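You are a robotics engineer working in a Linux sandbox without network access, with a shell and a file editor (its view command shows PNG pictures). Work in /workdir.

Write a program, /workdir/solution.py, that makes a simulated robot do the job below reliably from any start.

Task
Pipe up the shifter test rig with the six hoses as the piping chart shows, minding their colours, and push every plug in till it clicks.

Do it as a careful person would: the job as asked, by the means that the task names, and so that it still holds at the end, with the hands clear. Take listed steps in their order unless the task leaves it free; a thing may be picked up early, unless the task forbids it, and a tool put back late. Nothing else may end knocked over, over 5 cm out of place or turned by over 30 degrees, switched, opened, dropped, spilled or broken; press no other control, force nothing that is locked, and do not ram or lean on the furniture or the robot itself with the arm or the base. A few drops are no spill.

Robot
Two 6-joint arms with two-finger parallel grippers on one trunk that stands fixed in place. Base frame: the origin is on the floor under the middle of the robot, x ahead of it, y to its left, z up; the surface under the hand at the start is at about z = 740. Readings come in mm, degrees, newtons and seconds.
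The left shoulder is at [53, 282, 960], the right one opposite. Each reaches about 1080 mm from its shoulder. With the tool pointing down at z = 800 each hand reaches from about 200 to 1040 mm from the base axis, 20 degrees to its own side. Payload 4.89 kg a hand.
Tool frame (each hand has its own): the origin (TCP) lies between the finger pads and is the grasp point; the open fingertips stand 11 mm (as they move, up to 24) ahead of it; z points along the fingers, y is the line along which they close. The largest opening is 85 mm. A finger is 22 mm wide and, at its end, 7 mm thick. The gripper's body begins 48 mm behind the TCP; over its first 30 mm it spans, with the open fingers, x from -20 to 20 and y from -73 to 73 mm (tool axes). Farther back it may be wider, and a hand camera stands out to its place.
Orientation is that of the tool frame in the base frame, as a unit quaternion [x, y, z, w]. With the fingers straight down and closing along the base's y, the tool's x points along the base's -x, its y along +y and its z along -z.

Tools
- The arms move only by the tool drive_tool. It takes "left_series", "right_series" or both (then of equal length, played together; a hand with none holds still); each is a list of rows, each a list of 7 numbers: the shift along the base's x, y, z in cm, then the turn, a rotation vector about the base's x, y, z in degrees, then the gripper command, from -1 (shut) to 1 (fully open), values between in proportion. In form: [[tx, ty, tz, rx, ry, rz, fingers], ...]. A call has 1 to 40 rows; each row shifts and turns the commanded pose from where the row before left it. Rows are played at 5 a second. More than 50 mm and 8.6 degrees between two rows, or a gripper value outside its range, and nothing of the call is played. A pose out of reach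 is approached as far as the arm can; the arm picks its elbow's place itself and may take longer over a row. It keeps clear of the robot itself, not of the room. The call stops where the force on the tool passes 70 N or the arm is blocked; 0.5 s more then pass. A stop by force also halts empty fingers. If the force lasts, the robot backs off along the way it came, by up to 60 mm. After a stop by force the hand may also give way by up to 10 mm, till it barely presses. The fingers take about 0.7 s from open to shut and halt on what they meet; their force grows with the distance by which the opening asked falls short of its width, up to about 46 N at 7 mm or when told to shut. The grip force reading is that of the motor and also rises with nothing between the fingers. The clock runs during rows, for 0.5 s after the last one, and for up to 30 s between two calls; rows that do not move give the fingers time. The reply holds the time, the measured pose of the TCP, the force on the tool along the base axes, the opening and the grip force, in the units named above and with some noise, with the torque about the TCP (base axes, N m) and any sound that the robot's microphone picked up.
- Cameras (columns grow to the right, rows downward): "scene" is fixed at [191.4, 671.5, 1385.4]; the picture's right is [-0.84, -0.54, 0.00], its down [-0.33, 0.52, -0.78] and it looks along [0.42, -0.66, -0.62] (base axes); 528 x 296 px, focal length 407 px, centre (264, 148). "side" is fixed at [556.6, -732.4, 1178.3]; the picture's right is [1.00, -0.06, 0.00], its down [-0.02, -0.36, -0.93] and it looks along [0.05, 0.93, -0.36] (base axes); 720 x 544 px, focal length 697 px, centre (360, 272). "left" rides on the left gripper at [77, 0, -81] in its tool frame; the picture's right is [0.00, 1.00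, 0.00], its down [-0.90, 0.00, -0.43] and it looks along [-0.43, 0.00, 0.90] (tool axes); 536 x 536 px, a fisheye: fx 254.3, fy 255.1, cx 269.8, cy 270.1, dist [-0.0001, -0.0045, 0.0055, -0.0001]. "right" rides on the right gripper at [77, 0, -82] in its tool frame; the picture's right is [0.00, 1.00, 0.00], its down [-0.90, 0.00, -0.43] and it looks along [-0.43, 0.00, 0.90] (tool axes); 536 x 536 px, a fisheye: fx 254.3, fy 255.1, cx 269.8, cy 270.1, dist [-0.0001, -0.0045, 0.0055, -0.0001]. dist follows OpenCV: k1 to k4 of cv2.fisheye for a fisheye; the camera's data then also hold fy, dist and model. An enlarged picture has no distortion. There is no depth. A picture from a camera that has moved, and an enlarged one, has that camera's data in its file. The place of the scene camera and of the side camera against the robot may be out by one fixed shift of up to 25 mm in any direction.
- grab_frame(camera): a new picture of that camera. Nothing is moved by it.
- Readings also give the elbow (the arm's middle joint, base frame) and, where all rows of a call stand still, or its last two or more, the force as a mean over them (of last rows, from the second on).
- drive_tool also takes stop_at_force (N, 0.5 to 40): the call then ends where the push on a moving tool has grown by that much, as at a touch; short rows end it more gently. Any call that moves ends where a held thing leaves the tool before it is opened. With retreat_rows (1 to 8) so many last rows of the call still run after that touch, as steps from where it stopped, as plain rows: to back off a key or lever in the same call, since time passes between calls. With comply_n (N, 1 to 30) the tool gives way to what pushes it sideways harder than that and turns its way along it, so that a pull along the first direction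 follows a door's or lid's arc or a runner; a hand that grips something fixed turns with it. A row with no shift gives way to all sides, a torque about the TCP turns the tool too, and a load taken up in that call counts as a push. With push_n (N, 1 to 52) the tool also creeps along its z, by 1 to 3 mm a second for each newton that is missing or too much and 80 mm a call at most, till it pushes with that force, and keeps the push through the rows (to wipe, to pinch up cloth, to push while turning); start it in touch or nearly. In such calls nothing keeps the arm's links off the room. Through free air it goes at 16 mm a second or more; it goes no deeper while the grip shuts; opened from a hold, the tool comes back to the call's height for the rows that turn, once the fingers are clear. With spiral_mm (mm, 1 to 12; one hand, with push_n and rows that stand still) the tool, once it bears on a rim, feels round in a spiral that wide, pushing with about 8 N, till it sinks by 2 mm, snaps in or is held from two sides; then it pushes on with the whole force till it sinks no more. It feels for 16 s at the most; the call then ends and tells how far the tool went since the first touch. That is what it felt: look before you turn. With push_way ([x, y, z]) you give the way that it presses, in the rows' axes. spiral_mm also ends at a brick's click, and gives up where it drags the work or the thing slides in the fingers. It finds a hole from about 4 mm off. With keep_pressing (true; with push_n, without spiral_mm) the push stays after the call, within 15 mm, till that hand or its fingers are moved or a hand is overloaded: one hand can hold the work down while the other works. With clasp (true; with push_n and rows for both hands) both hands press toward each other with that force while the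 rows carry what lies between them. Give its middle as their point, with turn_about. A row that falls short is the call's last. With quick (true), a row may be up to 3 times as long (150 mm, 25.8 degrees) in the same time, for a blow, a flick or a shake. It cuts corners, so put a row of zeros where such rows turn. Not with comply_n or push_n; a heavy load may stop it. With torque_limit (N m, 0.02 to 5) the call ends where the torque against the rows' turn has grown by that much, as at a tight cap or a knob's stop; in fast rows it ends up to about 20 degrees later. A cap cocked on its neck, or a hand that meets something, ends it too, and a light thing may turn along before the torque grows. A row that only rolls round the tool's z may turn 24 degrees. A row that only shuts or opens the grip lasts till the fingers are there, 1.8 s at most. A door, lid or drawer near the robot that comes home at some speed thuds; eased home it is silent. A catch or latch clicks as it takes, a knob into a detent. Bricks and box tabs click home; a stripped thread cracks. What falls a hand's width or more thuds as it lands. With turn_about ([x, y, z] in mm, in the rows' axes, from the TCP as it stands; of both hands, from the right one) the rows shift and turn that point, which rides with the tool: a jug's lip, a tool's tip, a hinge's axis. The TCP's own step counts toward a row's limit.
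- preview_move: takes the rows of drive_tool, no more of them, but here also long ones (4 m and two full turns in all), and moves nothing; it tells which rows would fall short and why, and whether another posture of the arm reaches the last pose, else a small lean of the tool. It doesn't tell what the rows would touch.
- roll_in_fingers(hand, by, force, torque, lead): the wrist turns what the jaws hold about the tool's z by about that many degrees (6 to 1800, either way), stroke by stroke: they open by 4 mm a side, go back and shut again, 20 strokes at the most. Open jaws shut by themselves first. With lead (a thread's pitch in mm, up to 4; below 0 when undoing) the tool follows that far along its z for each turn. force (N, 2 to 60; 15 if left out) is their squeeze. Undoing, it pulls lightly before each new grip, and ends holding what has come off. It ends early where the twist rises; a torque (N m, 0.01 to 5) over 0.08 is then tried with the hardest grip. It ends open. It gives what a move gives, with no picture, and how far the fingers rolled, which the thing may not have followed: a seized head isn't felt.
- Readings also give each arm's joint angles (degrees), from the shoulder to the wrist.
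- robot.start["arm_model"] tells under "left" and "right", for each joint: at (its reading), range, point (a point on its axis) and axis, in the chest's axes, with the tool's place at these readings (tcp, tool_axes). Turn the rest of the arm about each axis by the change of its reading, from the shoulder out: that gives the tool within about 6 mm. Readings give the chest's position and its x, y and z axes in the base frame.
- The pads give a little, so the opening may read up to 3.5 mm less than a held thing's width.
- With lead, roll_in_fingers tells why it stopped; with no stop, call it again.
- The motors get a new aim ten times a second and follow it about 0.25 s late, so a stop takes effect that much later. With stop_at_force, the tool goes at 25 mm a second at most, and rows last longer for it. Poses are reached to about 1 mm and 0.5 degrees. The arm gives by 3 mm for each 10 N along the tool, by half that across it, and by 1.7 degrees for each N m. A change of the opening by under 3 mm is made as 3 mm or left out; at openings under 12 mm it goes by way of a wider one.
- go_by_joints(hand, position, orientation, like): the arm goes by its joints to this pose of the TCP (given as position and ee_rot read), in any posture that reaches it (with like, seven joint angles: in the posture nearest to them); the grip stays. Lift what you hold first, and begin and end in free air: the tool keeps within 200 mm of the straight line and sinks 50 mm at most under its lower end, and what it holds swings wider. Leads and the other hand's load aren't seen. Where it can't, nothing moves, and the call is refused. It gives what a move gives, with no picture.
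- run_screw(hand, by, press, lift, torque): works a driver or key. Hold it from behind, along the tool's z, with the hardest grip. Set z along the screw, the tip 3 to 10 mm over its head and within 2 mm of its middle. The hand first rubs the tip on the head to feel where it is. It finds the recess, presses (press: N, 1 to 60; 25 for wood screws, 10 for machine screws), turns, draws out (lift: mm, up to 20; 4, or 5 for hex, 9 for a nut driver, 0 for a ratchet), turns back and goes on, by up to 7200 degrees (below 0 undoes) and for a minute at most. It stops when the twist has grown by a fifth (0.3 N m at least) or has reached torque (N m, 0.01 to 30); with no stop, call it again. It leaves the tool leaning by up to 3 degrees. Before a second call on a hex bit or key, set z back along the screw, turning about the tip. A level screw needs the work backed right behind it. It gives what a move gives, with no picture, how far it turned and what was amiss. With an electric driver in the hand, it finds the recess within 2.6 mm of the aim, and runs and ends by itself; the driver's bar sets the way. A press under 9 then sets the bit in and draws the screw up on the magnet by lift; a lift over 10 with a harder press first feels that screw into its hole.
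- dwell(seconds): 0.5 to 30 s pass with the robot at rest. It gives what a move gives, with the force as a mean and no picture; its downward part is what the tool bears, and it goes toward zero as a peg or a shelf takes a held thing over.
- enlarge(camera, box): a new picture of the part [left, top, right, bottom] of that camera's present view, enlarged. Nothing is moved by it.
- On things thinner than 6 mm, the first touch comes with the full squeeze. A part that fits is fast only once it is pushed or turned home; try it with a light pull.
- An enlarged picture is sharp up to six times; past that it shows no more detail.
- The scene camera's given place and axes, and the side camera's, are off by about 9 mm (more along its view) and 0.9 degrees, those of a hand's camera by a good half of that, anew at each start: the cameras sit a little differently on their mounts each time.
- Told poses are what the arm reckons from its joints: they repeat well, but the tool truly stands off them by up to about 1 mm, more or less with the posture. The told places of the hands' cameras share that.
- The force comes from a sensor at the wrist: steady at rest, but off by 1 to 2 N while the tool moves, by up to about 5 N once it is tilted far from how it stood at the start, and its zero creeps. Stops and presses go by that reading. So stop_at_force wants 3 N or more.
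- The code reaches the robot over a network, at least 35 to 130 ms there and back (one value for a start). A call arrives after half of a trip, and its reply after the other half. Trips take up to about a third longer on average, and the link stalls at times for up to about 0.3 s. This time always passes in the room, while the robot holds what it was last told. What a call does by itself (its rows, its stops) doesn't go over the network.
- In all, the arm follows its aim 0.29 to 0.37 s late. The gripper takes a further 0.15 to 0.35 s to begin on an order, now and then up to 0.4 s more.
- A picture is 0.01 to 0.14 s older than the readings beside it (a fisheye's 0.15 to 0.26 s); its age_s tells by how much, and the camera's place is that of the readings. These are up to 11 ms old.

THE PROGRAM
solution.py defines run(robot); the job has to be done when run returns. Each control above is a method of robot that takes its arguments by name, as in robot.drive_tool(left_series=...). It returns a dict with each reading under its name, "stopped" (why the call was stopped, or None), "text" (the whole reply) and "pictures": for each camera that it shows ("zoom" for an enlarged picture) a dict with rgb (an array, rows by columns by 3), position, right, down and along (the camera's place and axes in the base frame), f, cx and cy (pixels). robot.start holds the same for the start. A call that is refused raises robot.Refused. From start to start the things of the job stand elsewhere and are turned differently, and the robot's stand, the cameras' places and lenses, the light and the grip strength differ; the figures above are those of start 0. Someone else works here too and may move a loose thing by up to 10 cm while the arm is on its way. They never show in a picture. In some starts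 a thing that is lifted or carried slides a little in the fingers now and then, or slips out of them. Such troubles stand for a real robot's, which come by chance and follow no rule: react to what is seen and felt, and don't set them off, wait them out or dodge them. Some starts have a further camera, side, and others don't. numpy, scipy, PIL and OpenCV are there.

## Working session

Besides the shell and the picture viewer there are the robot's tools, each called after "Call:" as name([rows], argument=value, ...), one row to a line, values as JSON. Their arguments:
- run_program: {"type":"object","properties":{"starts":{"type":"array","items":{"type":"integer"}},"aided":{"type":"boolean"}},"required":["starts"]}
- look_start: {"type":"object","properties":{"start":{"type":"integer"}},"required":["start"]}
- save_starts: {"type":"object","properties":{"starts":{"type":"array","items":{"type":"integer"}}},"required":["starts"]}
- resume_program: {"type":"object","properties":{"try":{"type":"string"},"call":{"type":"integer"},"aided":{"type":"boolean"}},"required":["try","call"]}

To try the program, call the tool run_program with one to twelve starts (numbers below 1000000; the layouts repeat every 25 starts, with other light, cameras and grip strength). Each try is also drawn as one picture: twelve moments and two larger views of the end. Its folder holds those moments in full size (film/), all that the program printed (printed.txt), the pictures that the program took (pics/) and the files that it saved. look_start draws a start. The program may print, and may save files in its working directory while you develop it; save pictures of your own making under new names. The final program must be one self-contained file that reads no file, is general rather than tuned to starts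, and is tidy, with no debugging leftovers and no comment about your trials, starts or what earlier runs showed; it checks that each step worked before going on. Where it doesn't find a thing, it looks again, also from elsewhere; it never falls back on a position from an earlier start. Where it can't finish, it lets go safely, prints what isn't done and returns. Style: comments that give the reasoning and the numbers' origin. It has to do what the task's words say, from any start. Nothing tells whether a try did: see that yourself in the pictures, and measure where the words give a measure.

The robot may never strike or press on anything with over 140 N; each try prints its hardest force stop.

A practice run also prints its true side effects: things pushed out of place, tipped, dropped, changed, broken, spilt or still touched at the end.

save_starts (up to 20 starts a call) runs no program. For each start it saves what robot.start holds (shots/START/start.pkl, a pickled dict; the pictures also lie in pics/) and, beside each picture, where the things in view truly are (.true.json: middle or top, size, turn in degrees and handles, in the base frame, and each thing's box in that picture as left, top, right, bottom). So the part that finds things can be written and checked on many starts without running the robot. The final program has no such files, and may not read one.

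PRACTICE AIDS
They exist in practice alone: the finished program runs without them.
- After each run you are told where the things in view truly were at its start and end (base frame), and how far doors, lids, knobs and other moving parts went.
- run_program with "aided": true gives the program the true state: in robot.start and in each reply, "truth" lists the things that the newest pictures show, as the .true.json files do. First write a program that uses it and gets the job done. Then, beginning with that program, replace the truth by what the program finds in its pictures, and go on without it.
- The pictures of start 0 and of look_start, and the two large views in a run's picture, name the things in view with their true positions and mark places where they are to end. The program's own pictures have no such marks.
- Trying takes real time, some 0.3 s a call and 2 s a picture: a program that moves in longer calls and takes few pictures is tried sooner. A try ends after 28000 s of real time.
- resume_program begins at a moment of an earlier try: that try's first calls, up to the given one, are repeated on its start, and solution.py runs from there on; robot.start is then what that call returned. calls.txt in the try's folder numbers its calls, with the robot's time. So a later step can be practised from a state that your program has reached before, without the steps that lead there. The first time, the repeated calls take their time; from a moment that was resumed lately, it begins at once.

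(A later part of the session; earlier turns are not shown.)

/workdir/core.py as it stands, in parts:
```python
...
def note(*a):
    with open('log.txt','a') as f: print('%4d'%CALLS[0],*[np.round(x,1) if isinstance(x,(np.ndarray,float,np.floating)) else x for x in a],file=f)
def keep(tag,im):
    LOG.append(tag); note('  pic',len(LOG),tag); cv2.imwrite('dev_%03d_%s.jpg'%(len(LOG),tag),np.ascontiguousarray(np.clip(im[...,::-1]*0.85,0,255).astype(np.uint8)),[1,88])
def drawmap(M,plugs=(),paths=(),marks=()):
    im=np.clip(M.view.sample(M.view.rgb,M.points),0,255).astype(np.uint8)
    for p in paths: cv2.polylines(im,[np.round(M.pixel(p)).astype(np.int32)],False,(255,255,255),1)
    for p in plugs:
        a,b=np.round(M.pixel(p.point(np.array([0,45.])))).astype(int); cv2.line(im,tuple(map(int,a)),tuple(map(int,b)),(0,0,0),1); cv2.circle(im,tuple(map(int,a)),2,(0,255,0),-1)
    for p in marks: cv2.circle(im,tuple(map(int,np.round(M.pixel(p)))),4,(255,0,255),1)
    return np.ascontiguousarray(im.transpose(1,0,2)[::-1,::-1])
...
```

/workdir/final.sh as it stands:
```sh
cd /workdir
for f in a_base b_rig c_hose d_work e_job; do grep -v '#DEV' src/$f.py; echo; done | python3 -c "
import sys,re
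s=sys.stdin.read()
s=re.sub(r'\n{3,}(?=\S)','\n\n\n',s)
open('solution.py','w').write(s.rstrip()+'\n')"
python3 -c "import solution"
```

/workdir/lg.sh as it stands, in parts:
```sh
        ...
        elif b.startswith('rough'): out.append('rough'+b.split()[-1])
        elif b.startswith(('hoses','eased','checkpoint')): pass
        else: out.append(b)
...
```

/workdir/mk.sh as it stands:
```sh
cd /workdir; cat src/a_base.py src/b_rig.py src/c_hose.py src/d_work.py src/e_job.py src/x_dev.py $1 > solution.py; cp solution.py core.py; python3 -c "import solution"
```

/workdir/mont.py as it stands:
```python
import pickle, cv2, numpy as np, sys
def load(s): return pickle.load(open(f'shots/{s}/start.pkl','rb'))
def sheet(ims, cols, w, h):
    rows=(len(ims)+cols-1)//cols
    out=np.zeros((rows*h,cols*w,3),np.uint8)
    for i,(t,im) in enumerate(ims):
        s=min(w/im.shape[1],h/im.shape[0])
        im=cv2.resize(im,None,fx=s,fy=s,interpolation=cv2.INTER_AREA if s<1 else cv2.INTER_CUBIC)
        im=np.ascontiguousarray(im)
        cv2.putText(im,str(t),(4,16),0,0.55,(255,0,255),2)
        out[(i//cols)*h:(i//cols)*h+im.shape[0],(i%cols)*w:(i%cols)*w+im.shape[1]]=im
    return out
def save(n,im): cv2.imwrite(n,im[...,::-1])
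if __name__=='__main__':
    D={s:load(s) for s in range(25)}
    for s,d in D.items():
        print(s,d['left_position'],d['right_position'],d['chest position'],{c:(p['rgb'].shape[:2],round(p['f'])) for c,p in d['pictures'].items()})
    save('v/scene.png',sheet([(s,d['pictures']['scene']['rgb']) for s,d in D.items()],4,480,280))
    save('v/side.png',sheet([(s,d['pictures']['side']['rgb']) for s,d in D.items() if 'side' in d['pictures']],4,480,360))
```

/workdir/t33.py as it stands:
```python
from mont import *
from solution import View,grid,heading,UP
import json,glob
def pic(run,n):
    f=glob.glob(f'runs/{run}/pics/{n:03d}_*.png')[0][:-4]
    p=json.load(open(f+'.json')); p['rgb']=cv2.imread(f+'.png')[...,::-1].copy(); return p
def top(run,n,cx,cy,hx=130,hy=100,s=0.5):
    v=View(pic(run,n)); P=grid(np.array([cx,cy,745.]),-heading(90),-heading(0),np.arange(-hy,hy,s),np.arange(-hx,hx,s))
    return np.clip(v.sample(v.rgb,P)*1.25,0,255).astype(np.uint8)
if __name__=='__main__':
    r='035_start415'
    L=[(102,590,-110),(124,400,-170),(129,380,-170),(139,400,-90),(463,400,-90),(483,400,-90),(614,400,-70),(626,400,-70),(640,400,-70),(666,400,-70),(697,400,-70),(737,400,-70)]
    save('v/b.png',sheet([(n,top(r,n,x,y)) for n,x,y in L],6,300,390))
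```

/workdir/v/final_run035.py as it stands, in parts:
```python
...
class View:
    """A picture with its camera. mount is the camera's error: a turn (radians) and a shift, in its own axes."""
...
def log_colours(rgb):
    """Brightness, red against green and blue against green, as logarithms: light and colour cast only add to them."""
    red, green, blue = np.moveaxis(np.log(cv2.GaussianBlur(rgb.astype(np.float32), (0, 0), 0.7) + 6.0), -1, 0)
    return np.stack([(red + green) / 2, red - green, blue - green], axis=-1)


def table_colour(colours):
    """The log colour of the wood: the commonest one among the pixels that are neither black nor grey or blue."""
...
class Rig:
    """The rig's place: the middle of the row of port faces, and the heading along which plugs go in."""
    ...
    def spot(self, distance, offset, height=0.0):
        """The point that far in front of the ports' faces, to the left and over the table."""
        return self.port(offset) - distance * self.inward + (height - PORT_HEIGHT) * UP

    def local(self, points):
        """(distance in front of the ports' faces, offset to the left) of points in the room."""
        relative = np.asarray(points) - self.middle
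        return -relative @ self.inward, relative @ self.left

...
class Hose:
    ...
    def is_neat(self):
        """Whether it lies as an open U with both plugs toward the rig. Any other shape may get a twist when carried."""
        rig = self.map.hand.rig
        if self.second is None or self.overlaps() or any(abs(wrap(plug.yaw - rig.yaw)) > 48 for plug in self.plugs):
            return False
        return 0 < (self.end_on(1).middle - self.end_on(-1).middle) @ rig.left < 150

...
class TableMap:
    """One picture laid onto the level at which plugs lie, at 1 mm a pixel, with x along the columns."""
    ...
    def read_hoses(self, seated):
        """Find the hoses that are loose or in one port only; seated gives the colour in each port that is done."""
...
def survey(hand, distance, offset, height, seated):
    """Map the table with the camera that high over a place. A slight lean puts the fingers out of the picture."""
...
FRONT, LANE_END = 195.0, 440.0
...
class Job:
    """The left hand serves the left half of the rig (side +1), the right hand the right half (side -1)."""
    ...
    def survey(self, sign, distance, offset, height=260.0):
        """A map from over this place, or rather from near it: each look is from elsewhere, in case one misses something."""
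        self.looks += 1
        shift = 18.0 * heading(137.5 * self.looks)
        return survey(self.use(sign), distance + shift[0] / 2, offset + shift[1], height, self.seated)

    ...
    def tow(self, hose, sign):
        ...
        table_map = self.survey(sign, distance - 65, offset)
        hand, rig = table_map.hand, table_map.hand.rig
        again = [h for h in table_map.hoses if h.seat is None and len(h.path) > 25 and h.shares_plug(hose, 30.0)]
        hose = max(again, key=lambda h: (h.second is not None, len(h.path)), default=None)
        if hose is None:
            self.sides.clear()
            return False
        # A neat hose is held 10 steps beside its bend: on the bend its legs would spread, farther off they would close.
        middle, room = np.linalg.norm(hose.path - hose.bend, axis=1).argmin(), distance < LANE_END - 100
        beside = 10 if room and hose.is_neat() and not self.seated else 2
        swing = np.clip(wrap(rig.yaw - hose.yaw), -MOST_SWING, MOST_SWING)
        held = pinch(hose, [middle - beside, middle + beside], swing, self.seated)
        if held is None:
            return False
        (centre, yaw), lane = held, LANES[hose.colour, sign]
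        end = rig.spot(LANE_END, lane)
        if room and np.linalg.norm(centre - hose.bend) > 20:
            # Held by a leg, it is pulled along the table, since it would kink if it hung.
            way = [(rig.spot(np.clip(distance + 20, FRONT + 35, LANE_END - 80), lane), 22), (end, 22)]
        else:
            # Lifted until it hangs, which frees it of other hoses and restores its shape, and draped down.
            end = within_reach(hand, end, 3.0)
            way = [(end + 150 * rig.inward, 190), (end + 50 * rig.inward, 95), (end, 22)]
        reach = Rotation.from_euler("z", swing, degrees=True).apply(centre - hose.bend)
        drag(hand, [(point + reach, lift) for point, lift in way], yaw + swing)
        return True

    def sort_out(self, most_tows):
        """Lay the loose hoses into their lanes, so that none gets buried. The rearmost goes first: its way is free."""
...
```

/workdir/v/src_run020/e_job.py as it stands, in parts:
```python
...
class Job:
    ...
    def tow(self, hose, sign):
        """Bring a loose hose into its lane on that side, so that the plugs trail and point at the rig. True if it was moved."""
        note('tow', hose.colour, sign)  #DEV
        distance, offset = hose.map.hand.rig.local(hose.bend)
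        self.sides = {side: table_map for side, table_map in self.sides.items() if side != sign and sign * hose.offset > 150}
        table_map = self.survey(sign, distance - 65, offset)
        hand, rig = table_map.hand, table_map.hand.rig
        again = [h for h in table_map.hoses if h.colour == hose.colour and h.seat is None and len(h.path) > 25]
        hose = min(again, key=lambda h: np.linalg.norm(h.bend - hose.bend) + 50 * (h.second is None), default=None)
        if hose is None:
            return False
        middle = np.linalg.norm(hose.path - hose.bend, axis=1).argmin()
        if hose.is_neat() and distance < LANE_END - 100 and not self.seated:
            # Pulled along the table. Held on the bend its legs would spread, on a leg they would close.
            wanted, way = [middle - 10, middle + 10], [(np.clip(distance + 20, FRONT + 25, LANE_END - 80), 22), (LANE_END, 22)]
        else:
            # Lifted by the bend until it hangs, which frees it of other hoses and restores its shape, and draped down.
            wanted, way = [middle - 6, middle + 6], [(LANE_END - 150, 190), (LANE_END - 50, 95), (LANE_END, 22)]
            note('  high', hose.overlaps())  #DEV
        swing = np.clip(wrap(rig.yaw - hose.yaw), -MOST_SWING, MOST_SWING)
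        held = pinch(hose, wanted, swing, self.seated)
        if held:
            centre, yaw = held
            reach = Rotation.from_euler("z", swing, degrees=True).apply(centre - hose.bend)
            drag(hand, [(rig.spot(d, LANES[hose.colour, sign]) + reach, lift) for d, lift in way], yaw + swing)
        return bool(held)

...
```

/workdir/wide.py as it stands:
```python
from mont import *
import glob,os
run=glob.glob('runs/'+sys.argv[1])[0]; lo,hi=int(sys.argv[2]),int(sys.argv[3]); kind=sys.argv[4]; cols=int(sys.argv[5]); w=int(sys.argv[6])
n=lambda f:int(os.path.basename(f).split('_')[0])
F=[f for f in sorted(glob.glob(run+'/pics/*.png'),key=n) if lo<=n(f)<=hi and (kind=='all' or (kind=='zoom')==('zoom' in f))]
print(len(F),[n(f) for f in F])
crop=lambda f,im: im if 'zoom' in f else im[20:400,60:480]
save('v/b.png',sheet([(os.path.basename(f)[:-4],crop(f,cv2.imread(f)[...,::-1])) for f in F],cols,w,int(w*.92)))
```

View /workdir/v/b.png

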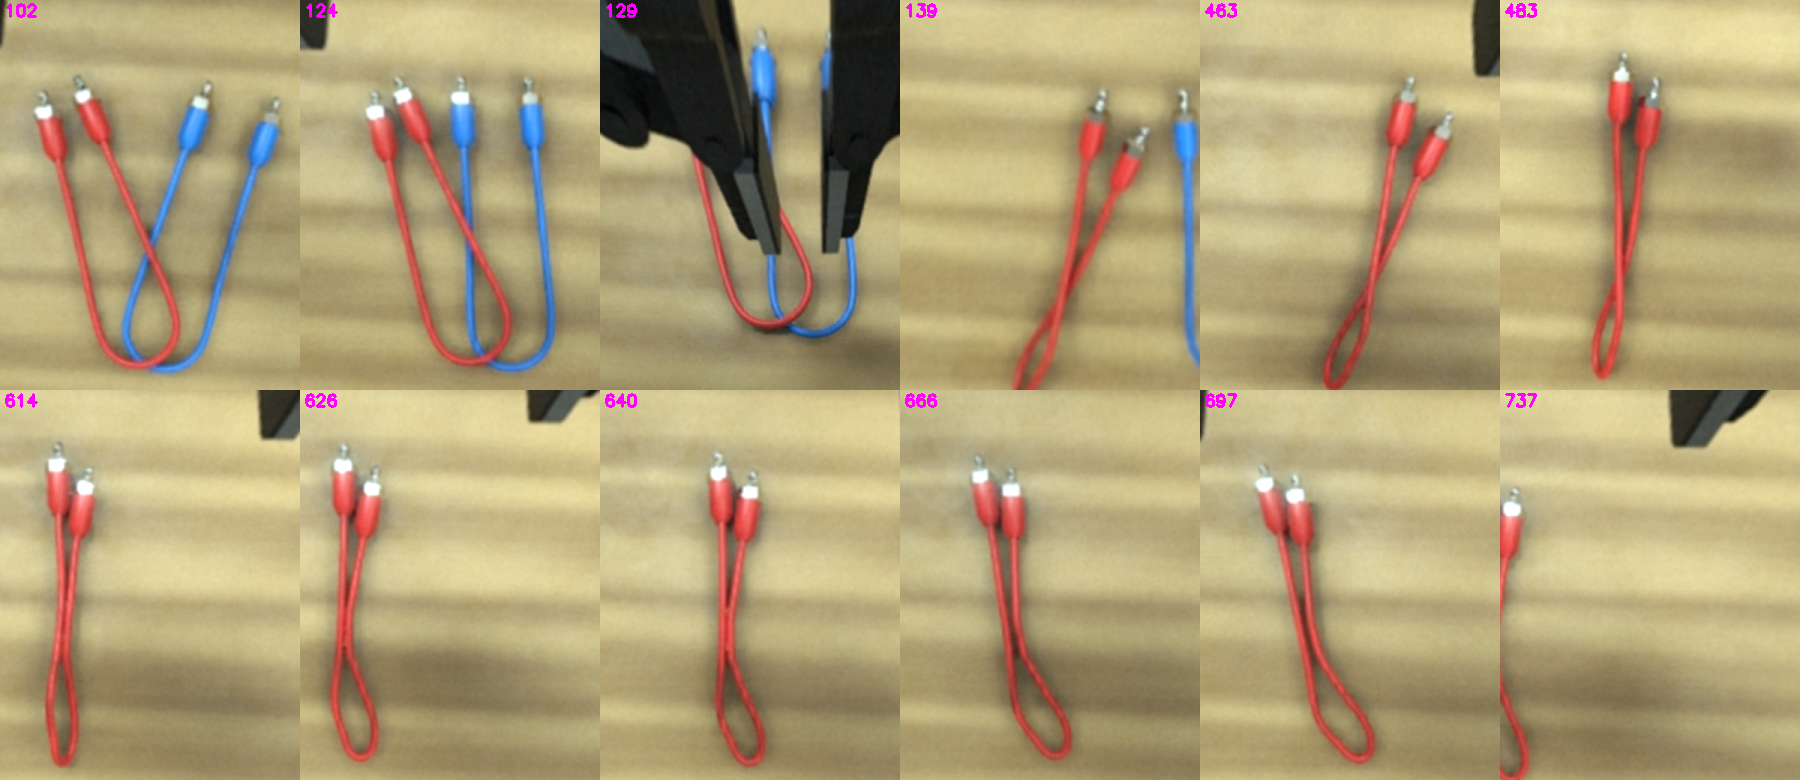

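```bash
cd /workdir; sh mk.sh; cp v/final_run035.py solution.py; cat > t34.py <<'P'
from mont import *
from core import *
from t33 import pic
import types
r='035_start415'
def hand(side):
    h=types.SimpleNamespace(side=side,sign=1 if side=='left' else -1,table=740.,rig=Rig([736,-3,784],0))
    first=pic(r,0)['rgb'] if False else cv2.imread(f'runs/{r}/pics/000_{side}.png')[...,::-1]
    h.gain=np.float32(200/np.exp(table_colour(log_colours(first))[0])); h.wood=table_colour(log_colours(first*h.gain)); return h
h=hand('right'); ims=[]
seated={21:'blue',106:'blue',-21:'blue',-106:'blue',66:'yellow',256:'yellow',146:'red',196:'red'}
for n in (398,404,406,413,457,463,477,483):
    p=pic(r,n); v=View(dict(p,rgb=p['rgb']*h.gain)); d,o=h.rig.local(v.position); H=v.position[2]-740
    c=[h.rig.spot(max(d+a*H,-25),o+b*H) for a in (-.66,.8) for b in (-.85,.85)]
    m=TableMap(v,h,np.min(c,0).round(),np.max(c,0).round()); m.read_hoses(seated)
    print(n,round(d),round(o),round(H),[(x.colour,len(x.path),x.second is not None,np.round(h.rig.local(x.bend)),round(x.first.yaw)) for x in m.hoses if x.colour=='red'])
    ims.append((n,drawmap(m,[q for x in m.hoses for q in x.plugs],[x.path for x in m.hoses])))
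save('v/b.png',sheet(ims,4,450,380))
p=pic(r,129); v=View(p); ax=v.axes; tz=-0.43*ax[1]+0.9*ax[2]; tx=-0.9*ax[1]-0.43*ax[2]; print('tcp',v.position-77*tx+82*tz)
P
python3 t34.py
```

```text
398 198 -186 350 [('red', 57, True, array([ 306., -108.]), 150)]
404 211 -113 260 [('red', 29, False, array([419., -85.]), -10), ('red', 25, False, array([418., -86.]), -30), ('red', 22, False, array([ 285., -113.]), -180)]
406 203 -198 350 [('red', 43, False, array([455., -66.]), -10), ('red', 40, False, array([470., -66.]), -30), ('red', 10, False, array([473., -66.]), -10), ('red', 43, False, array([ 303., -114.]), 150), ('red', 22, False, array([ 288., -120.]), -180)]
413 207 -125 261 [('red', 28, False, array([416., -87.]), -10), ('red', 24, False, array([416., -87.]), -30), ('red', 22, False, array([ 287., -113.]), -180)]
457 198 -189 353 [('red', 44, False, array([454., -67.]), -10), ('red', 40, False, array([470., -67.]), -30), ('red', 9, False, array([471., -67.]), -10), ('red', 43, False, array([ 301., -111.]), 150), ('red', 22, False, array([ 286., -120.]), -180)]
463 393 -65 263 [('red', 44, False, array([445., -72.]), -10), ('red', 40, False, array([460., -73.]), -30), ('red', 21, False, array([463., -74.]), -20), ('red', 31, False, array([ 279., -127.]), 160), ('red', 25, False, array([465., -76.]), -20)]
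477 205 -198 351 [('red', 39, False, array([456., -47.]), -10), ('red', 43, False, array([440., -51.]), -10), ('red', 44, False, array([283., -71.]), 170), ('red', 26, False, array([266., -67.]), -170)]
483 291 -76 260 [('red', 40, False, array([451., -53.]), -10), ('red', 44, False, array([436., -50.]), 0), ('red', 28, False, array([254., -68.]), -170), ('red', 37, False, array([264., -63.]), 170)]
tcp [ 319.580494 -212.667557  824.001391]
```

View /workdir/v/b.png

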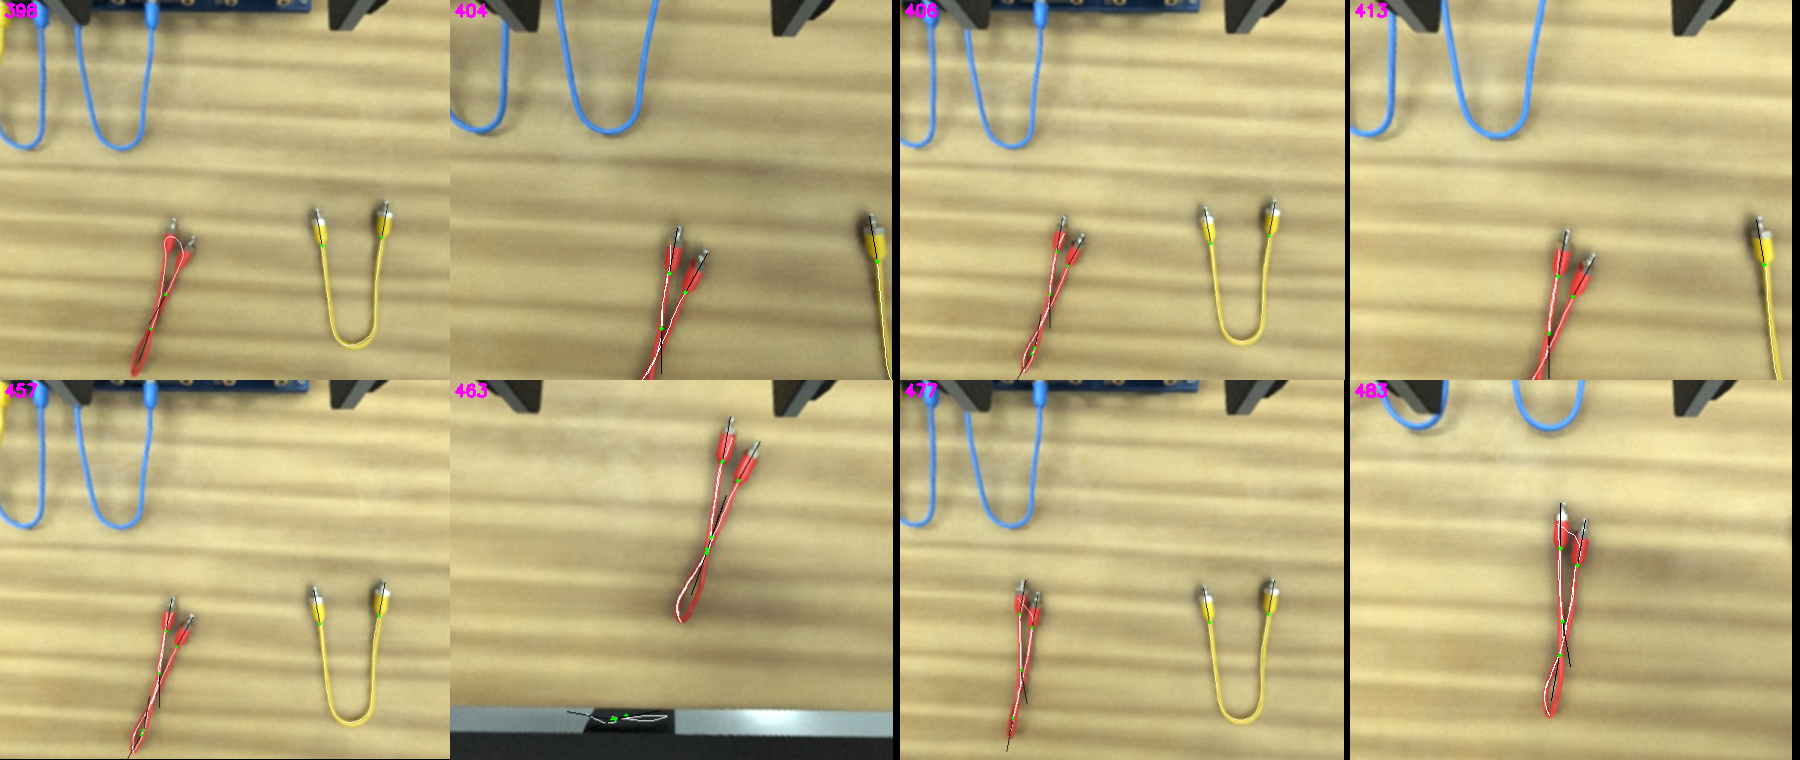

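```bash
cd /workdir; python3 - <<'P'
def sub(f,a,b,n=1):
    f='src/'+f+'.py'; s=open(f).read(); assert s.count(a)==n,(a,s.count(a)); open(f,'w').write(s.replace(a,b))
sub('e_job','''        middle, room = np.linalg.norm(hose.path - hose.bend, axis=1).argmin(), distance < LANE_END - 100
        beside = 10 if room and hose.is_neat() and not self.seated else 2
''','''        middle = np.linalg.norm(hose.path - hose.bend, axis=1).argmin()
        beside = 10 if distance < LANE_END - 100 and hose.is_neat() and not self.seated else 2
''')
sub('e_job','''        if room and np.linalg.norm(centre - hose.bend) > 20:
''','''        note('  held off bend', np.linalg.norm(centre - hose.bend))  #DEV
        if np.linalg.norm(centre - hose.bend) > 20:
''')
sub('e_job','FRONT + 35, LANE_END - 80), lane)','FRONT + 35, LANE_END), lane)')
P
cat > src/x_sort.py <<'P'

# experiment: the sorting step only
def pipe_up(self):
    self.sort_out(12)
    for sign in (1,-1):
        m=self.survey(sign,300,sign*215,330); keep('end',drawmap(m))
        note('neat',[(h.colour[0],h.is_neat()) for h in m.hoses if h.second])
Job.pipe_up=pipe_up
P
sh mk.sh src/x_sort.py; sed -i "s/elif b.startswith(('hoses','eased','checkpoint')): pass/elif b.startswith('held off'): out.append('h%d'%float(b.split()[-1]))\n        elif b.startswith(('hoses','eased','checkpoint')): pass/" lg.sh; python3 wide.py 034_start305 170 2000 wide 10 180
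```

```text
28 [172, 175, 203, 230, 257, 285, 311, 340, 367, 394, 421, 423, 429, 436, 440, 446, 450, 456, 460, 467, 471, 477, 481, 487, 491, 503, 530, 557]
```

Call:
run_program(starts=[415,440,465,490,515,540,565,590], aided=true)

```text
start 415: the program ran to its end; ended at 326 s after 152 calls; force stops 0; side effects: none; picture: runs/036_start415/film.png
truly, at the start (base frame, mm): blue hose middle [602.0, 87.0, 743.0]; blue hose plug middle [701.0, 105.0, 747.0], turned -95.0 degrees; blue hose plug middle [696.0, 53.0, 747.0], turned -95.0 degrees; blue hose middle [547.0, -137.0, 743.0]; blue hose plug middle [645.0, -144.0, 747.0], turned -109.0 degrees; blue hose plug middle [635.0, -189.0, 747.0], turned -108.0 degrees; red hose middle [583.0, 238.0, 751.0]; red hose plug middle [680.0, 213.0, 747.0], turned -121.0 degrees; red hose plug middle [653.0, 169.0, 747.0], turned -121.0 degrees; red hose middle [551.0, -94.0, 746.0]; red hose plug middle [637.0, -51.0, 747.0], turned -77.0 degrees; red hose plug middle [648.0, -76.0, 748.0], turned -67.0 degrees; yellow hose middle [506.0, 210.0, 743.0]; yellow hose plug middle [572.0, 285.0, 747.0], turned -56.0 degrees; yellow hose plug middle [601.0, 242.0, 747.0], turned -56.0 degrees; yellow hose middle [506.0, -248.0, 743.0]
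truly, at the end (base frame, mm): blue hose middle [356.0, 63.0, 744.0]; blue hose plug middle [451.0, 89.0, 747.0], turned -94.0 degrees; blue hose plug middle [455.0, 21.0, 747.0], turned -100.0 degrees; blue hose middle [359.0, -210.0, 744.0]; blue hose plug middle [456.0, -187.0, 747.0], turned -89.0 degrees; blue hose plug middle [456.0, -215.0, 747.0], turned -80.0 degrees; red hose middle [350.0, 211.0, 744.0]; red hose plug middle [442.0, 251.0, 747.0], turned -89.0 degrees; red hose plug middle [448.0, 159.0, 747.0], turned -107.0 degrees; red hose middle [360.0, -93.0, 744.0]; red hose plug middle [449.0, -117.0, 747.0], turned -123.0 degrees; red hose plug middle [449.0, -146.0, 747.0], turned -108.0 degrees; yellow hose middle [398.0, 344.0, 744.0]; yellow hose plug middle [493.0, 389.0, 747.0], turned -87.0 degrees; yellow hose plug middle [493.0, 284.0, 747.0], turned -104.0 degrees; yellow hose middle [377.0, -360.0, 743.0]
Not done: no plug is home in gate cylinder IN, gate cylinder OUT, gate valve A, gate valve P, gate valve B, air block X, air block Y, gear valve A, gear valve P, gear valve B, gear cylinder OUT, gear cylinder IN.

start 440: the program ran to its end; ended at 340 s after 155 calls; force stops 0; side effects: none; picture: runs/036_start440/film.png
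truly, at the start (base frame, mm): blue hose middle [602.0, 87.0, 743.0]; blue hose plug middle [701.0, 105.0, 747.0], turned -95.0 degrees; blue hose plug middle [696.0, 53.0, 747.0], turned -95.0 degrees; blue hose middle [547.0, -137.0, 743.0]; blue hose plug middle [645.0, -144.0, 747.0], turned -109.0 degrees; blue hose plug middle [635.0, -189.0, 747.0], turned -108.0 degrees; red hose middle [583.0, 238.0, 751.0]; red hose plug middle [680.0, 213.0, 747.0], turned -121.0 degrees; red hose plug middle [653.0, 169.0, 747.0], turned -121.0 degrees; red hose middle [551.0, -94.0, 746.0]; red hose plug middle [637.0, -51.0, 747.0], turned -77.0 degrees; red hose plug middle [648.0, -76.0, 748.0], turned -67.0 degrees; yellow hose middle [506.0, 210.0, 743.0]; yellow hose plug middle [572.0, 285.0, 747.0], turned -56.0 degrees; yellow hose plug middle [601.0, 242.0, 747.0], turned -56.0 degrees; yellow hose middle [506.0, -248.0, 743.0]
truly, at the end (base frame, mm): blue hose middle [357.0, 66.0, 744.0]; blue hose plug middle [450.0, 99.0, 747.0], turned -89.0 degrees; blue hose plug middle [457.0, 27.0, 747.0], turned -98.0 degrees; blue hose middle [362.0, -221.0, 744.0]; blue hose plug middle [458.0, -199.0, 747.0], turned -92.0 degrees; blue hose plug middle [460.0, -251.0, 747.0], turned -94.0 degrees; red hose middle [351.0, 208.0, 744.0]; red hose plug middle [446.0, 240.0, 747.0], turned -92.0 degrees; red hose plug middle [447.0, 157.0, 747.0], turned -105.0 degrees; red hose middle [359.0, -80.0, 744.0]; red hose plug middle [455.0, -56.0, 747.0], turned -93.0 degrees; red hose plug middle [458.0, -119.0, 747.0], turned -98.0 degrees; yellow hose middle [400.0, 339.0, 743.0]; yellow hose plug middle [499.0, 363.0, 747.0], turned -98.0 degrees; yellow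 hose plug middle [492.0, 279.0, 747.0], turned -105.0 degrees; yellow hose middle [371.0, -353.0, 743.0]
Not done: no plug is home in gate cylinder IN, gate cylinder OUT, gate valve A, gate valve P, gate valve B, air block X, air block Y, gear valve A, gear valve P, gear valve B, gear cylinder OUT, gear cylinder IN.

start 465: the program ran to its end; ended at 326 s after 150 calls; force stops 0; side effects: none; picture: runs/036_start465/film.png
truly, at the start (base frame, mm): blue hose middle [602.0, 87.0, 743.0]; blue hose plug middle [701.0, 105.0, 747.0], turned -95.0 degrees; blue hose plug middle [696.0, 53.0, 747.0], turned -95.0 degrees; blue hose middle [547.0, -137.0, 743.0]; blue hose plug middle [645.0, -144.0, 747.0], turned -109.0 degrees; blue hose plug middle [635.0, -189.0, 747.0], turned -108.0 degrees; red hose middle [583.0, 238.0, 751.0]; red hose plug middle [680.0, 213.0, 747.0], turned -121.0 degrees; red hose plug middle [653.0, 169.0, 747.0], turned -121.0 degrees; red hose middle [551.0, -94.0, 746.0]; red hose plug middle [637.0, -51.0, 747.0], turned -77.0 degrees; red hose plug middle [648.0, -76.0, 748.0], turned -67.0 degrees; yellow hose middle [506.0, 210.0, 743.0]; yellow hose plug middle [572.0, 285.0, 747.0], turned -56.0 degrees; yellow hose plug middle [601.0, 242.0, 747.0], turned -56.0 degrees; yellow hose middle [506.0, -248.0, 743.0]
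truly, at the end (base frame, mm): blue hose middle [358.0, 64.0, 744.0]; blue hose plug middle [453.0, 86.0, 747.0], turned -95.0 degrees; blue hose plug middle [457.0, 25.0, 747.0], turned -98.0 degrees; blue hose middle [360.0, -221.0, 744.0]; blue hose plug middle [456.0, -197.0, 747.0], turned -90.0 degrees; blue hose plug middle [458.0, -249.0, 747.0], turned -93.0 degrees; red hose middle [349.0, 212.0, 744.0]; red hose plug middle [440.0, 252.0, 747.0], turned -88.0 degrees; red hose plug middle [449.0, 165.0, 747.0], turned -103.0 degrees; red hose middle [359.0, -78.0, 744.0]; red hose plug middle [454.0, -55.0, 747.0], turned -93.0 degrees; red hose plug middle [458.0, -111.0, 747.0], turned -95.0 degrees; yellow hose middle [401.0, 345.0, 743.0]; yellow hose plug middle [498.0, 380.0, 747.0], turned -93.0 degrees; yellow hose plug middle [495.0, 285.0, 747.0], turned -105.0 degrees; yellow hose middle [378.0, -363.0, 744.0]
Not done: no plug is home in gate cylinder IN, gate cylinder OUT, gate valve A, gate valve P, gate valve B, air block X, air block Y, gear valve A, gear valve P, gear valve B, gear cylinder OUT, gear cylinder IN.

start 490: the program ran to its end; ended at 346 s after 154 calls; force stops 0; side effects: none; picture: runs/036_start490/film.png
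truly, at the start (base frame, mm): blue hose middle [602.0, 87.0, 743.0]; blue hose plug middle [701.0, 105.0, 747.0], turned -95.0 degrees; blue hose plug middle [696.0, 53.0, 747.0], turned -95.0 degrees; blue hose middle [547.0, -137.0, 743.0]; blue hose plug middle [645.0, -144.0, 747.0], turned -109.0 degrees; blue hose plug middle [635.0, -189.0, 747.0], turned -108.0 degrees; red hose middle [583.0, 238.0, 751.0]; red hose plug middle [680.0, 213.0, 747.0], turned -121.0 degrees; red hose plug middle [653.0, 169.0, 747.0], turned -121.0 degrees; red hose middle [551.0, -94.0, 746.0]; red hose plug middle [637.0, -51.0, 747.0], turned -77.0 degrees; red hose plug middle [648.0, -76.0, 748.0], turned -67.0 degrees; yellow hose middle [506.0, 210.0, 743.0]; yellow hose plug middle [572.0, 285.0, 747.0], turned -56.0 degrees; yellow hose plug middle [601.0, 242.0, 747.0], turned -56.0 degrees; yellow hose middle [506.0, -248.0, 743.0]
truly, at the end (base frame, mm): blue hose middle [357.0, 63.0, 743.0]; blue hose plug middle [453.0, 88.0, 747.0], turned -92.0 degrees; blue hose plug middle [456.0, 26.0, 747.0], turned -97.0 degrees; blue hose middle [360.0, -213.0, 744.0]; blue hose plug middle [456.0, -186.0, 747.0], turned -86.0 degrees; blue hose plug middle [458.0, -219.0, 747.0], turned -80.0 degrees; red hose middle [351.0, 218.0, 744.0]; red hose plug middle [451.0, 258.0, 747.0], turned -83.0 degrees; red hose plug middle [444.0, 184.0, 747.0], turned -93.0 degrees; red hose middle [361.0, -95.0, 744.0]; red hose plug middle [450.0, -121.0, 747.0], turned -124.0 degrees; red hose plug middle [447.0, -150.0, 747.0], turned -110.0 degrees; yellow hose middle [402.0, 338.0, 743.0]; yellow hose plug middle [501.0, 360.0, 747.0], turned -99.0 degrees; yellow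 hose plug middle [493.0, 276.0, 747.0], turned -108.0 degrees; yellow hose middle [372.0, -355.0, 744.0]
Not done: no plug is home in gate cylinder IN, gate cylinder OUT, gate valve A, gate valve P, gate valve B, air block X, air block Y, gear valve A, gear valve P, gear valve B, gear cylinder OUT, gear cylinder IN.

start 515: the program ran to its end; ended at 331 s after 154 calls; force stops 0; side effects: none; picture: runs/036_start515/film.png
truly, at the start (base frame, mm): blue hose middle [602.0, 87.0, 743.0]; blue hose plug middle [701.0, 105.0, 747.0], turned -95.0 degrees; blue hose plug middle [696.0, 53.0, 747.0], turned -95.0 degrees; blue hose middle [547.0, -137.0, 743.0]; blue hose plug middle [645.0, -144.0, 747.0], turned -109.0 degrees; blue hose plug middle [635.0, -189.0, 747.0], turned -108.0 degrees; red hose middle [583.0, 238.0, 751.0]; red hose plug middle [680.0, 213.0, 747.0], turned -121.0 degrees; red hose plug middle [653.0, 169.0, 747.0], turned -121.0 degrees; red hose middle [551.0, -94.0, 746.0]; red hose plug middle [637.0, -51.0, 747.0], turned -77.0 degrees; red hose plug middle [648.0, -76.0, 748.0], turned -67.0 degrees; yellow hose middle [506.0, 210.0, 743.0]; yellow hose plug middle [572.0, 285.0, 747.0], turned -56.0 degrees; yellow hose plug middle [601.0, 242.0, 747.0], turned -56.0 degrees; yellow hose middle [506.0, -248.0, 743.0]
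truly, at the end (base frame, mm): blue hose middle [358.0, 63.0, 744.0]; blue hose plug middle [452.0, 91.0, 747.0], turned -92.0 degrees; blue hose plug middle [458.0, 25.0, 747.0], turned -97.0 degrees; blue hose middle [360.0, -214.0, 744.0]; blue hose plug middle [456.0, -187.0, 747.0], turned -85.0 degrees; blue hose plug middle [458.0, -225.0, 747.0], turned -83.0 degrees; red hose middle [350.0, 207.0, 744.0]; red hose plug middle [442.0, 246.0, 747.0], turned -89.0 degrees; red hose plug middle [448.0, 155.0, 747.0], turned -106.0 degrees; red hose middle [360.0, -95.0, 744.0]; red hose plug middle [449.0, -119.0, 747.0], turned -123.0 degrees; red hose plug middle [448.0, -149.0, 747.0], turned -109.0 degrees; yellow hose middle [402.0, 339.0, 743.0]; yellow hose plug middle [500.0, 360.0, 747.0], turned -99.0 degrees; yellow hose plug middle [494.0, 282.0, 747.0], turned -105.0 degrees; yellow hose middle [371.0, -354.0, 744.0]
Not done: no plug is home in gate cylinder IN, gate cylinder OUT, gate valve A, gate valve P, gate valve B, air block X, air block Y, gear valve A, gear valve P, gear valve B, gear cylinder OUT, gear cylinder IN.

start 540: the program ran to its end; ended at 333 s after 153 calls; force stops 0; side effects: none; picture: runs/036_start540/film.png
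truly, at the start (base frame, mm): blue hose middle [602.0, 87.0, 743.0]; blue hose plug middle [701.0, 105.0, 747.0], turned -95.0 degrees; blue hose plug middle [696.0, 53.0, 747.0], turned -95.0 degrees; blue hose middle [547.0, -137.0, 743.0]; blue hose plug middle [645.0, -144.0, 747.0], turned -109.0 degrees; blue hose plug middle [635.0, -189.0, 747.0], turned -108.0 degrees; red hose middle [583.0, 238.0, 751.0]; red hose plug middle [680.0, 213.0, 747.0], turned -121.0 degrees; red hose plug middle [653.0, 169.0, 747.0], turned -121.0 degrees; red hose middle [551.0, -94.0, 746.0]; red hose plug middle [637.0, -51.0, 747.0], turned -77.0 degrees; red hose plug middle [648.0, -76.0, 748.0], turned -67.0 degrees; yellow hose middle [506.0, 210.0, 743.0]; yellow hose plug middle [572.0, 285.0, 747.0], turned -56.0 degrees; yellow hose plug middle [601.0, 242.0, 747.0], turned -56.0 degrees; yellow hose middle [506.0, -248.0, 743.0]
truly, at the end (base frame, mm): blue hose middle [359.0, 73.0, 744.0]; blue hose plug middle [456.0, 108.0, 747.0], turned -83.0 degrees; blue hose plug middle [456.0, 54.0, 747.0], turned -85.0 degrees; blue hose middle [360.0, -213.0, 744.0]; blue hose plug middle [457.0, -190.0, 747.0], turned -88.0 degrees; blue hose plug middle [457.0, -224.0, 747.0], turned -83.0 degrees; red hose middle [355.0, 222.0, 744.0]; red hose plug middle [451.0, 267.0, 747.0], turned -83.0 degrees; red hose plug middle [450.0, 190.0, 747.0], turned -92.0 degrees; red hose middle [361.0, -96.0, 744.0]; red hose plug middle [451.0, -118.0, 747.0], turned -122.0 degrees; red hose plug middle [447.0, -155.0, 747.0], turned -112.0 degrees; yellow hose middle [399.0, 337.0, 744.0]; yellow hose plug middle [501.0, 353.0, 747.0], turned -102.0 degrees; yellow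 hose plug middle [487.0, 276.0, 747.0], turned -104.0 degrees; yellow hose middle [380.0, -364.0, 744.0]
Not done: no plug is home in gate cylinder IN, gate cylinder OUT, gate valve A, gate valve P, gate valve B, air block X, air block Y, gear valve A, gear valve P, gear valve B, gear cylinder OUT, gear cylinder IN.

start 565: the program ran to its end; ended at 345 s after 156 calls; force stops 0; side effects: none; picture: runs/036_start565/film.png
truly, at the start (base frame, mm): blue hose middle [602.0, 87.0, 743.0]; blue hose plug middle [701.0, 105.0, 747.0], turned -95.0 degrees; blue hose plug middle [696.0, 53.0, 747.0], turned -95.0 degrees; blue hose middle [547.0, -137.0, 743.0]; blue hose plug middle [645.0, -144.0, 747.0], turned -109.0 degrees; blue hose plug middle [635.0, -189.0, 747.0], turned -108.0 degrees; red hose middle [583.0, 238.0, 751.0]; red hose plug middle [680.0, 213.0, 747.0], turned -121.0 degrees; red hose plug middle [653.0, 169.0, 747.0], turned -121.0 degrees; red hose middle [551.0, -94.0, 746.0]; red hose plug middle [637.0, -51.0, 747.0], turned -77.0 degrees; red hose plug middle [648.0, -76.0, 748.0], turned -67.0 degrees; yellow hose middle [506.0, 210.0, 743.0]; yellow hose plug middle [572.0, 285.0, 747.0], turned -56.0 degrees; yellow hose plug middle [601.0, 242.0, 747.0], turned -56.0 degrees; yellow hose middle [506.0, -248.0, 743.0]
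truly, at the end (base frame, mm): blue hose middle [355.0, 67.0, 744.0]; blue hose plug middle [449.0, 89.0, 747.0], turned -95.0 degrees; blue hose plug middle [455.0, 36.0, 747.0], turned -95.0 degrees; blue hose middle [362.0, -211.0, 744.0]; blue hose plug middle [457.0, -184.0, 747.0], turned -87.0 degrees; blue hose plug middle [459.0, -218.0, 747.0], turned -81.0 degrees; red hose middle [355.0, 208.0, 744.0]; red hose plug middle [450.0, 242.0, 747.0], turned -91.0 degrees; red hose plug middle [450.0, 154.0, 747.0], turned -107.0 degrees; red hose middle [350.0, -88.0, 744.0]; red hose plug middle [456.0, -75.0, 747.0], turned -103.0 degrees; red hose plug middle [429.0, -155.0, 747.0], turned -112.0 degrees; yellow hose middle [401.0, 335.0, 744.0]; yellow hose plug middle [500.0, 346.0, 747.0], turned -105.0 degrees; yellow hose plug middle [486.0, 266.0, 747.0], turned -116.0 degrees; yellow hose middle [381.0, -364.0, 744.0]
Not done: no plug is home in gate cylinder IN, gate cylinder OUT, gate valve A, gate valve P, gate valve B, air block X, air block Y, gear valve A, gear valve P, gear valve B, gear cylinder OUT, gear cylinder IN.

start 590: the program ran to its end; ended at 351 s after 164 calls; force stops 0; side effects: none; picture: runs/036_start590/film.png
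truly, at the start (base frame, mm): blue hose middle [602.0, 87.0, 743.0]; blue hose plug middle [701.0, 105.0, 747.0], turned -95.0 degrees; blue hose plug middle [696.0, 53.0, 747.0], turned -95.0 degrees; blue hose middle [547.0, -137.0, 743.0]; blue hose plug middle [645.0, -144.0, 747.0], turned -109.0 degrees; blue hose plug middle [635.0, -189.0, 747.0], turned -108.0 degrees; red hose middle [583.0, 238.0, 751.0]; red hose plug middle [680.0, 213.0, 747.0], turned -121.0 degrees; red hose plug middle [653.0, 169.0, 747.0], turned -121.0 degrees; red hose middle [551.0, -94.0, 746.0]; red hose plug middle [637.0, -51.0, 747.0], turned -77.0 degrees; red hose plug middle [648.0, -76.0, 748.0], turned -67.0 degrees; yellow hose middle [506.0, 210.0, 743.0]; yellow hose plug middle [572.0, 285.0, 747.0], turned -56.0 degrees; yellow hose plug middle [601.0, 242.0, 747.0], turned -56.0 degrees; yellow hose middle [506.0, -248.0, 743.0]
truly, at the end (base frame, mm): blue hose middle [360.0, 61.0, 744.0]; blue hose plug middle [456.0, 83.0, 747.0], turned -94.0 degrees; blue hose plug middle [457.0, 19.0, 747.0], turned -100.0 degrees; blue hose middle [361.0, -212.0, 744.0]; blue hose plug middle [456.0, -181.0, 747.0], turned -85.0 degrees; blue hose plug middle [459.0, -221.0, 747.0], turned -81.0 degrees; red hose middle [353.0, 217.0, 744.0]; red hose plug middle [453.0, 257.0, 747.0], turned -84.0 degrees; red hose plug middle [445.0, 184.0, 747.0], turned -93.0 degrees; red hose middle [352.0, -84.0, 744.0]; red hose plug middle [456.0, -73.0, 747.0], turned -103.0 degrees; red hose plug middle [436.0, -146.0, 747.0], turned -110.0 degrees; yellow hose middle [397.0, 337.0, 743.0]; yellow hose plug middle [497.0, 360.0, 747.0], turned -99.0 degrees; yellow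 hose plug middle [487.0, 274.0, 747.0], turned -105.0 degrees; yellow hose middle [382.0, -364.0, 744.0]
Not done: no plug is home in gate cylinder IN, gate cylinder OUT, gate valve A, gate valve P, gate valve B, air block X, air block Y, gear valve A, gear valve P, gear valve B, gear cylinder OUT, gear cylinder IN.
```

```bash
cd /workdir; sh final.sh; diff solution.py v/final_run035.py; sh lg.sh 036_ | grep -v "^[0-9]* .*cylinder" | cut -c1-330; python3 - <<'P'
from mont import *
import glob
ims=[]
for r in sorted(glob.glob('runs/036_*')):
    f=sorted(glob.glob(r+'/dev_*end*'))[-1]; ims.append((r[-3:],cv2.imread(f)[...,::-1][100:]))
save('v/a.png',sheet(ims,4,400,280))
P
```

```text
1196,1197c1196,1197
<         middle = np.linalg.norm(hose.path - hose.bend, axis=1).argmin()
<         beside = 10 if distance < LANE_END - 100 and hose.is_neat() and not self.seated else 2
---
>         middle, room = np.linalg.norm(hose.path - hose.bend, axis=1).argmin(), distance < LANE_END - 100
>         beside = 10 if room and hose.is_neat() and not self.seated else 2
1204c1204
<         if np.linalg.norm(centre - hose.bend) > 20:
---
>         if room and np.linalg.norm(centre - hose.bend) > 20:
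1206c1206
<             way = [(rig.spot(np.clip(distance + 20, FRONT + 35, LANE_END), lane), 22), (end, 22)]
---
>             way = [(rig.spot(np.clip(distance + 20, FRONT + 35, LANE_END - 80), lane), 22), (end, 22)]
== runs/036_start415
rough0.6 cal0.1[7,6,5,4,5] cal0.0[6,6,6,4,5] | 72 Ty-1 LOWERED(16.1 st7) h36 | 109 Ty1 h8 HIGH | 159 Tb-1 p0.7 h42 | 203 Tr-1 p0.3 LOWERED(15.6 st7) h26 | 236 Tr1 h38 | 274 Tb1 LOWERED(16.1 st7) h36 neat [('r', np.True_), ('y', np.True_), ('b', np.True_)] neat [('r', np.True_), ('y', np.True_), ('b', np.True_)]
== runs/036_start440
rough0.6 cal0.2[7,7,6,4,5] cal0.0[6,5,6,4,5] | 74 Ty-1 LOWERED(16.1 st7) h34 | 111 Ty1 LOWERED(15.6 st7) h8 HIGH | 162 Tb-1 p0.6 h40 | 206 Tr-1 h35 | 249 Tr1 h38 | 285 Tb1 h36 neat [('r', np.True_), ('y', np.True_), ('b', np.True_)] neat [('r', np.True_), ('y', np.True_), ('b', np.True_)]
== runs/036_start465
rough0.7 cal0.1[6,6,6,4,5] cal0.0[7,6,6,4,5] | 72 Ty-1 LOWERED(16.6 st7) h37 | 109 Ty1 LOWERED(15.5 st7) h8 HIGH | 160 Tb-1 p0.7 LOWERED(15.8 st7) h42 | 198 Tr-1 h36 | 237 Tr1 LOWERED(15.8 st7) h38 | 273 Tb1 h37 neat [('r', np.True_), ('y', np.True_), ('b', np.True_)] neat [('r', np.True_), ('y', np.True_), ('b', np.True_)]
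== runs/036_start490
rough0.6 cal0.2[7,6,5,4,5] cal0.2[6,6,6,4,5] | 77 Ty-1 h36 | 116 Ty1 h8 HIGH | 169 Tb-1 p0.7 LOWERED(15.6 st7) h41 | 215 Tr-1 p0.3 h22 | 249 Tr1 h37 | 288 Tb1 h36 neat [('r', np.True_), ('y', np.True_), ('b', np.True_)] neat [('r', np.True_), ('y', np.True_), ('b', np.True_)]
== runs/036_start515
rough0.6 cal0.0[6,6,6,4,5] cal0.1[7,6,6,4,5] | 73 Ty-1 LOWERED(15.6 st7) h35 | 110 Ty1 h8 HIGH | 161 Tb-1 p0.6 LOWERED(16.0 st7) h39 | 204 Tr-1 p0.3 h26 | 237 Tr1 LOWERED(16.4 st7) h37 | 275 Tb1 LOWERED(16.0 st7) h36 neat [('r', np.True_), ('y', np.True_), ('b', np.True_)] neat [('r', np.True_), ('y', np.True_), ('b', np.True_)]
== runs/036_start540
rough0.7 cal0.1[7,7,5,4,5] cal0.1[7,6,6,4,5] | 75 Ty-1 h37 | 112 Ty1 h8 HIGH | 163 Tb-1 p0.7 h41 | 206 Tr-1 p0.3 LOWERED(16.4 st7) h26 | 238 Tr1 h38 | 277 Tb1 h36 neat [('r', False), ('y', False), ('b', np.True_)] neat [('r', np.True_), ('y', np.True_), ('b', np.True_)]
== runs/036_start565
rough0.6 cal0.1[7,6,5,4,5] cal0.2[6,5,6,4,5] | 76 Ty-1 h36 | 114 Ty1 h8 HIGH | 166 Tb-1 p0.7 LOWERED(15.6 st7) h42 | 206 Tr-1 p0.4 h26 | 238 Tr-1 | 250 Tb1 h37 | 293 Tr1 LOWERED(15.6 st7) h38 neat [('r', np.True_), ('y', np.True_), ('b', np.True_)] neat [('r', np.True_), ('y', np.True_), ('b', np.True_)]
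== runs/036_start590
rough0.7 cal0.1[7,6,5,4,5] cal0.2[7,7,6,4,5] | 73 Ty-1 h36 | 110 Ty1 LOWERED(16.0 st7) h8 HIGH | 161 Tb-1 p0.6 h39 | 202 Tr-1 p0.3 LOWERED(16.4 st7) | 224 Tr1 h38 | 259 Tr-1 p0.5 LOWERED(15.6 st7) h35 | 292 Tb1 h37 neat [('r', np.True_), ('y', np.True_), ('b', np.True_)] neat [('r', np.True_), ('y', np.True_), ('b', np.True_)]
```

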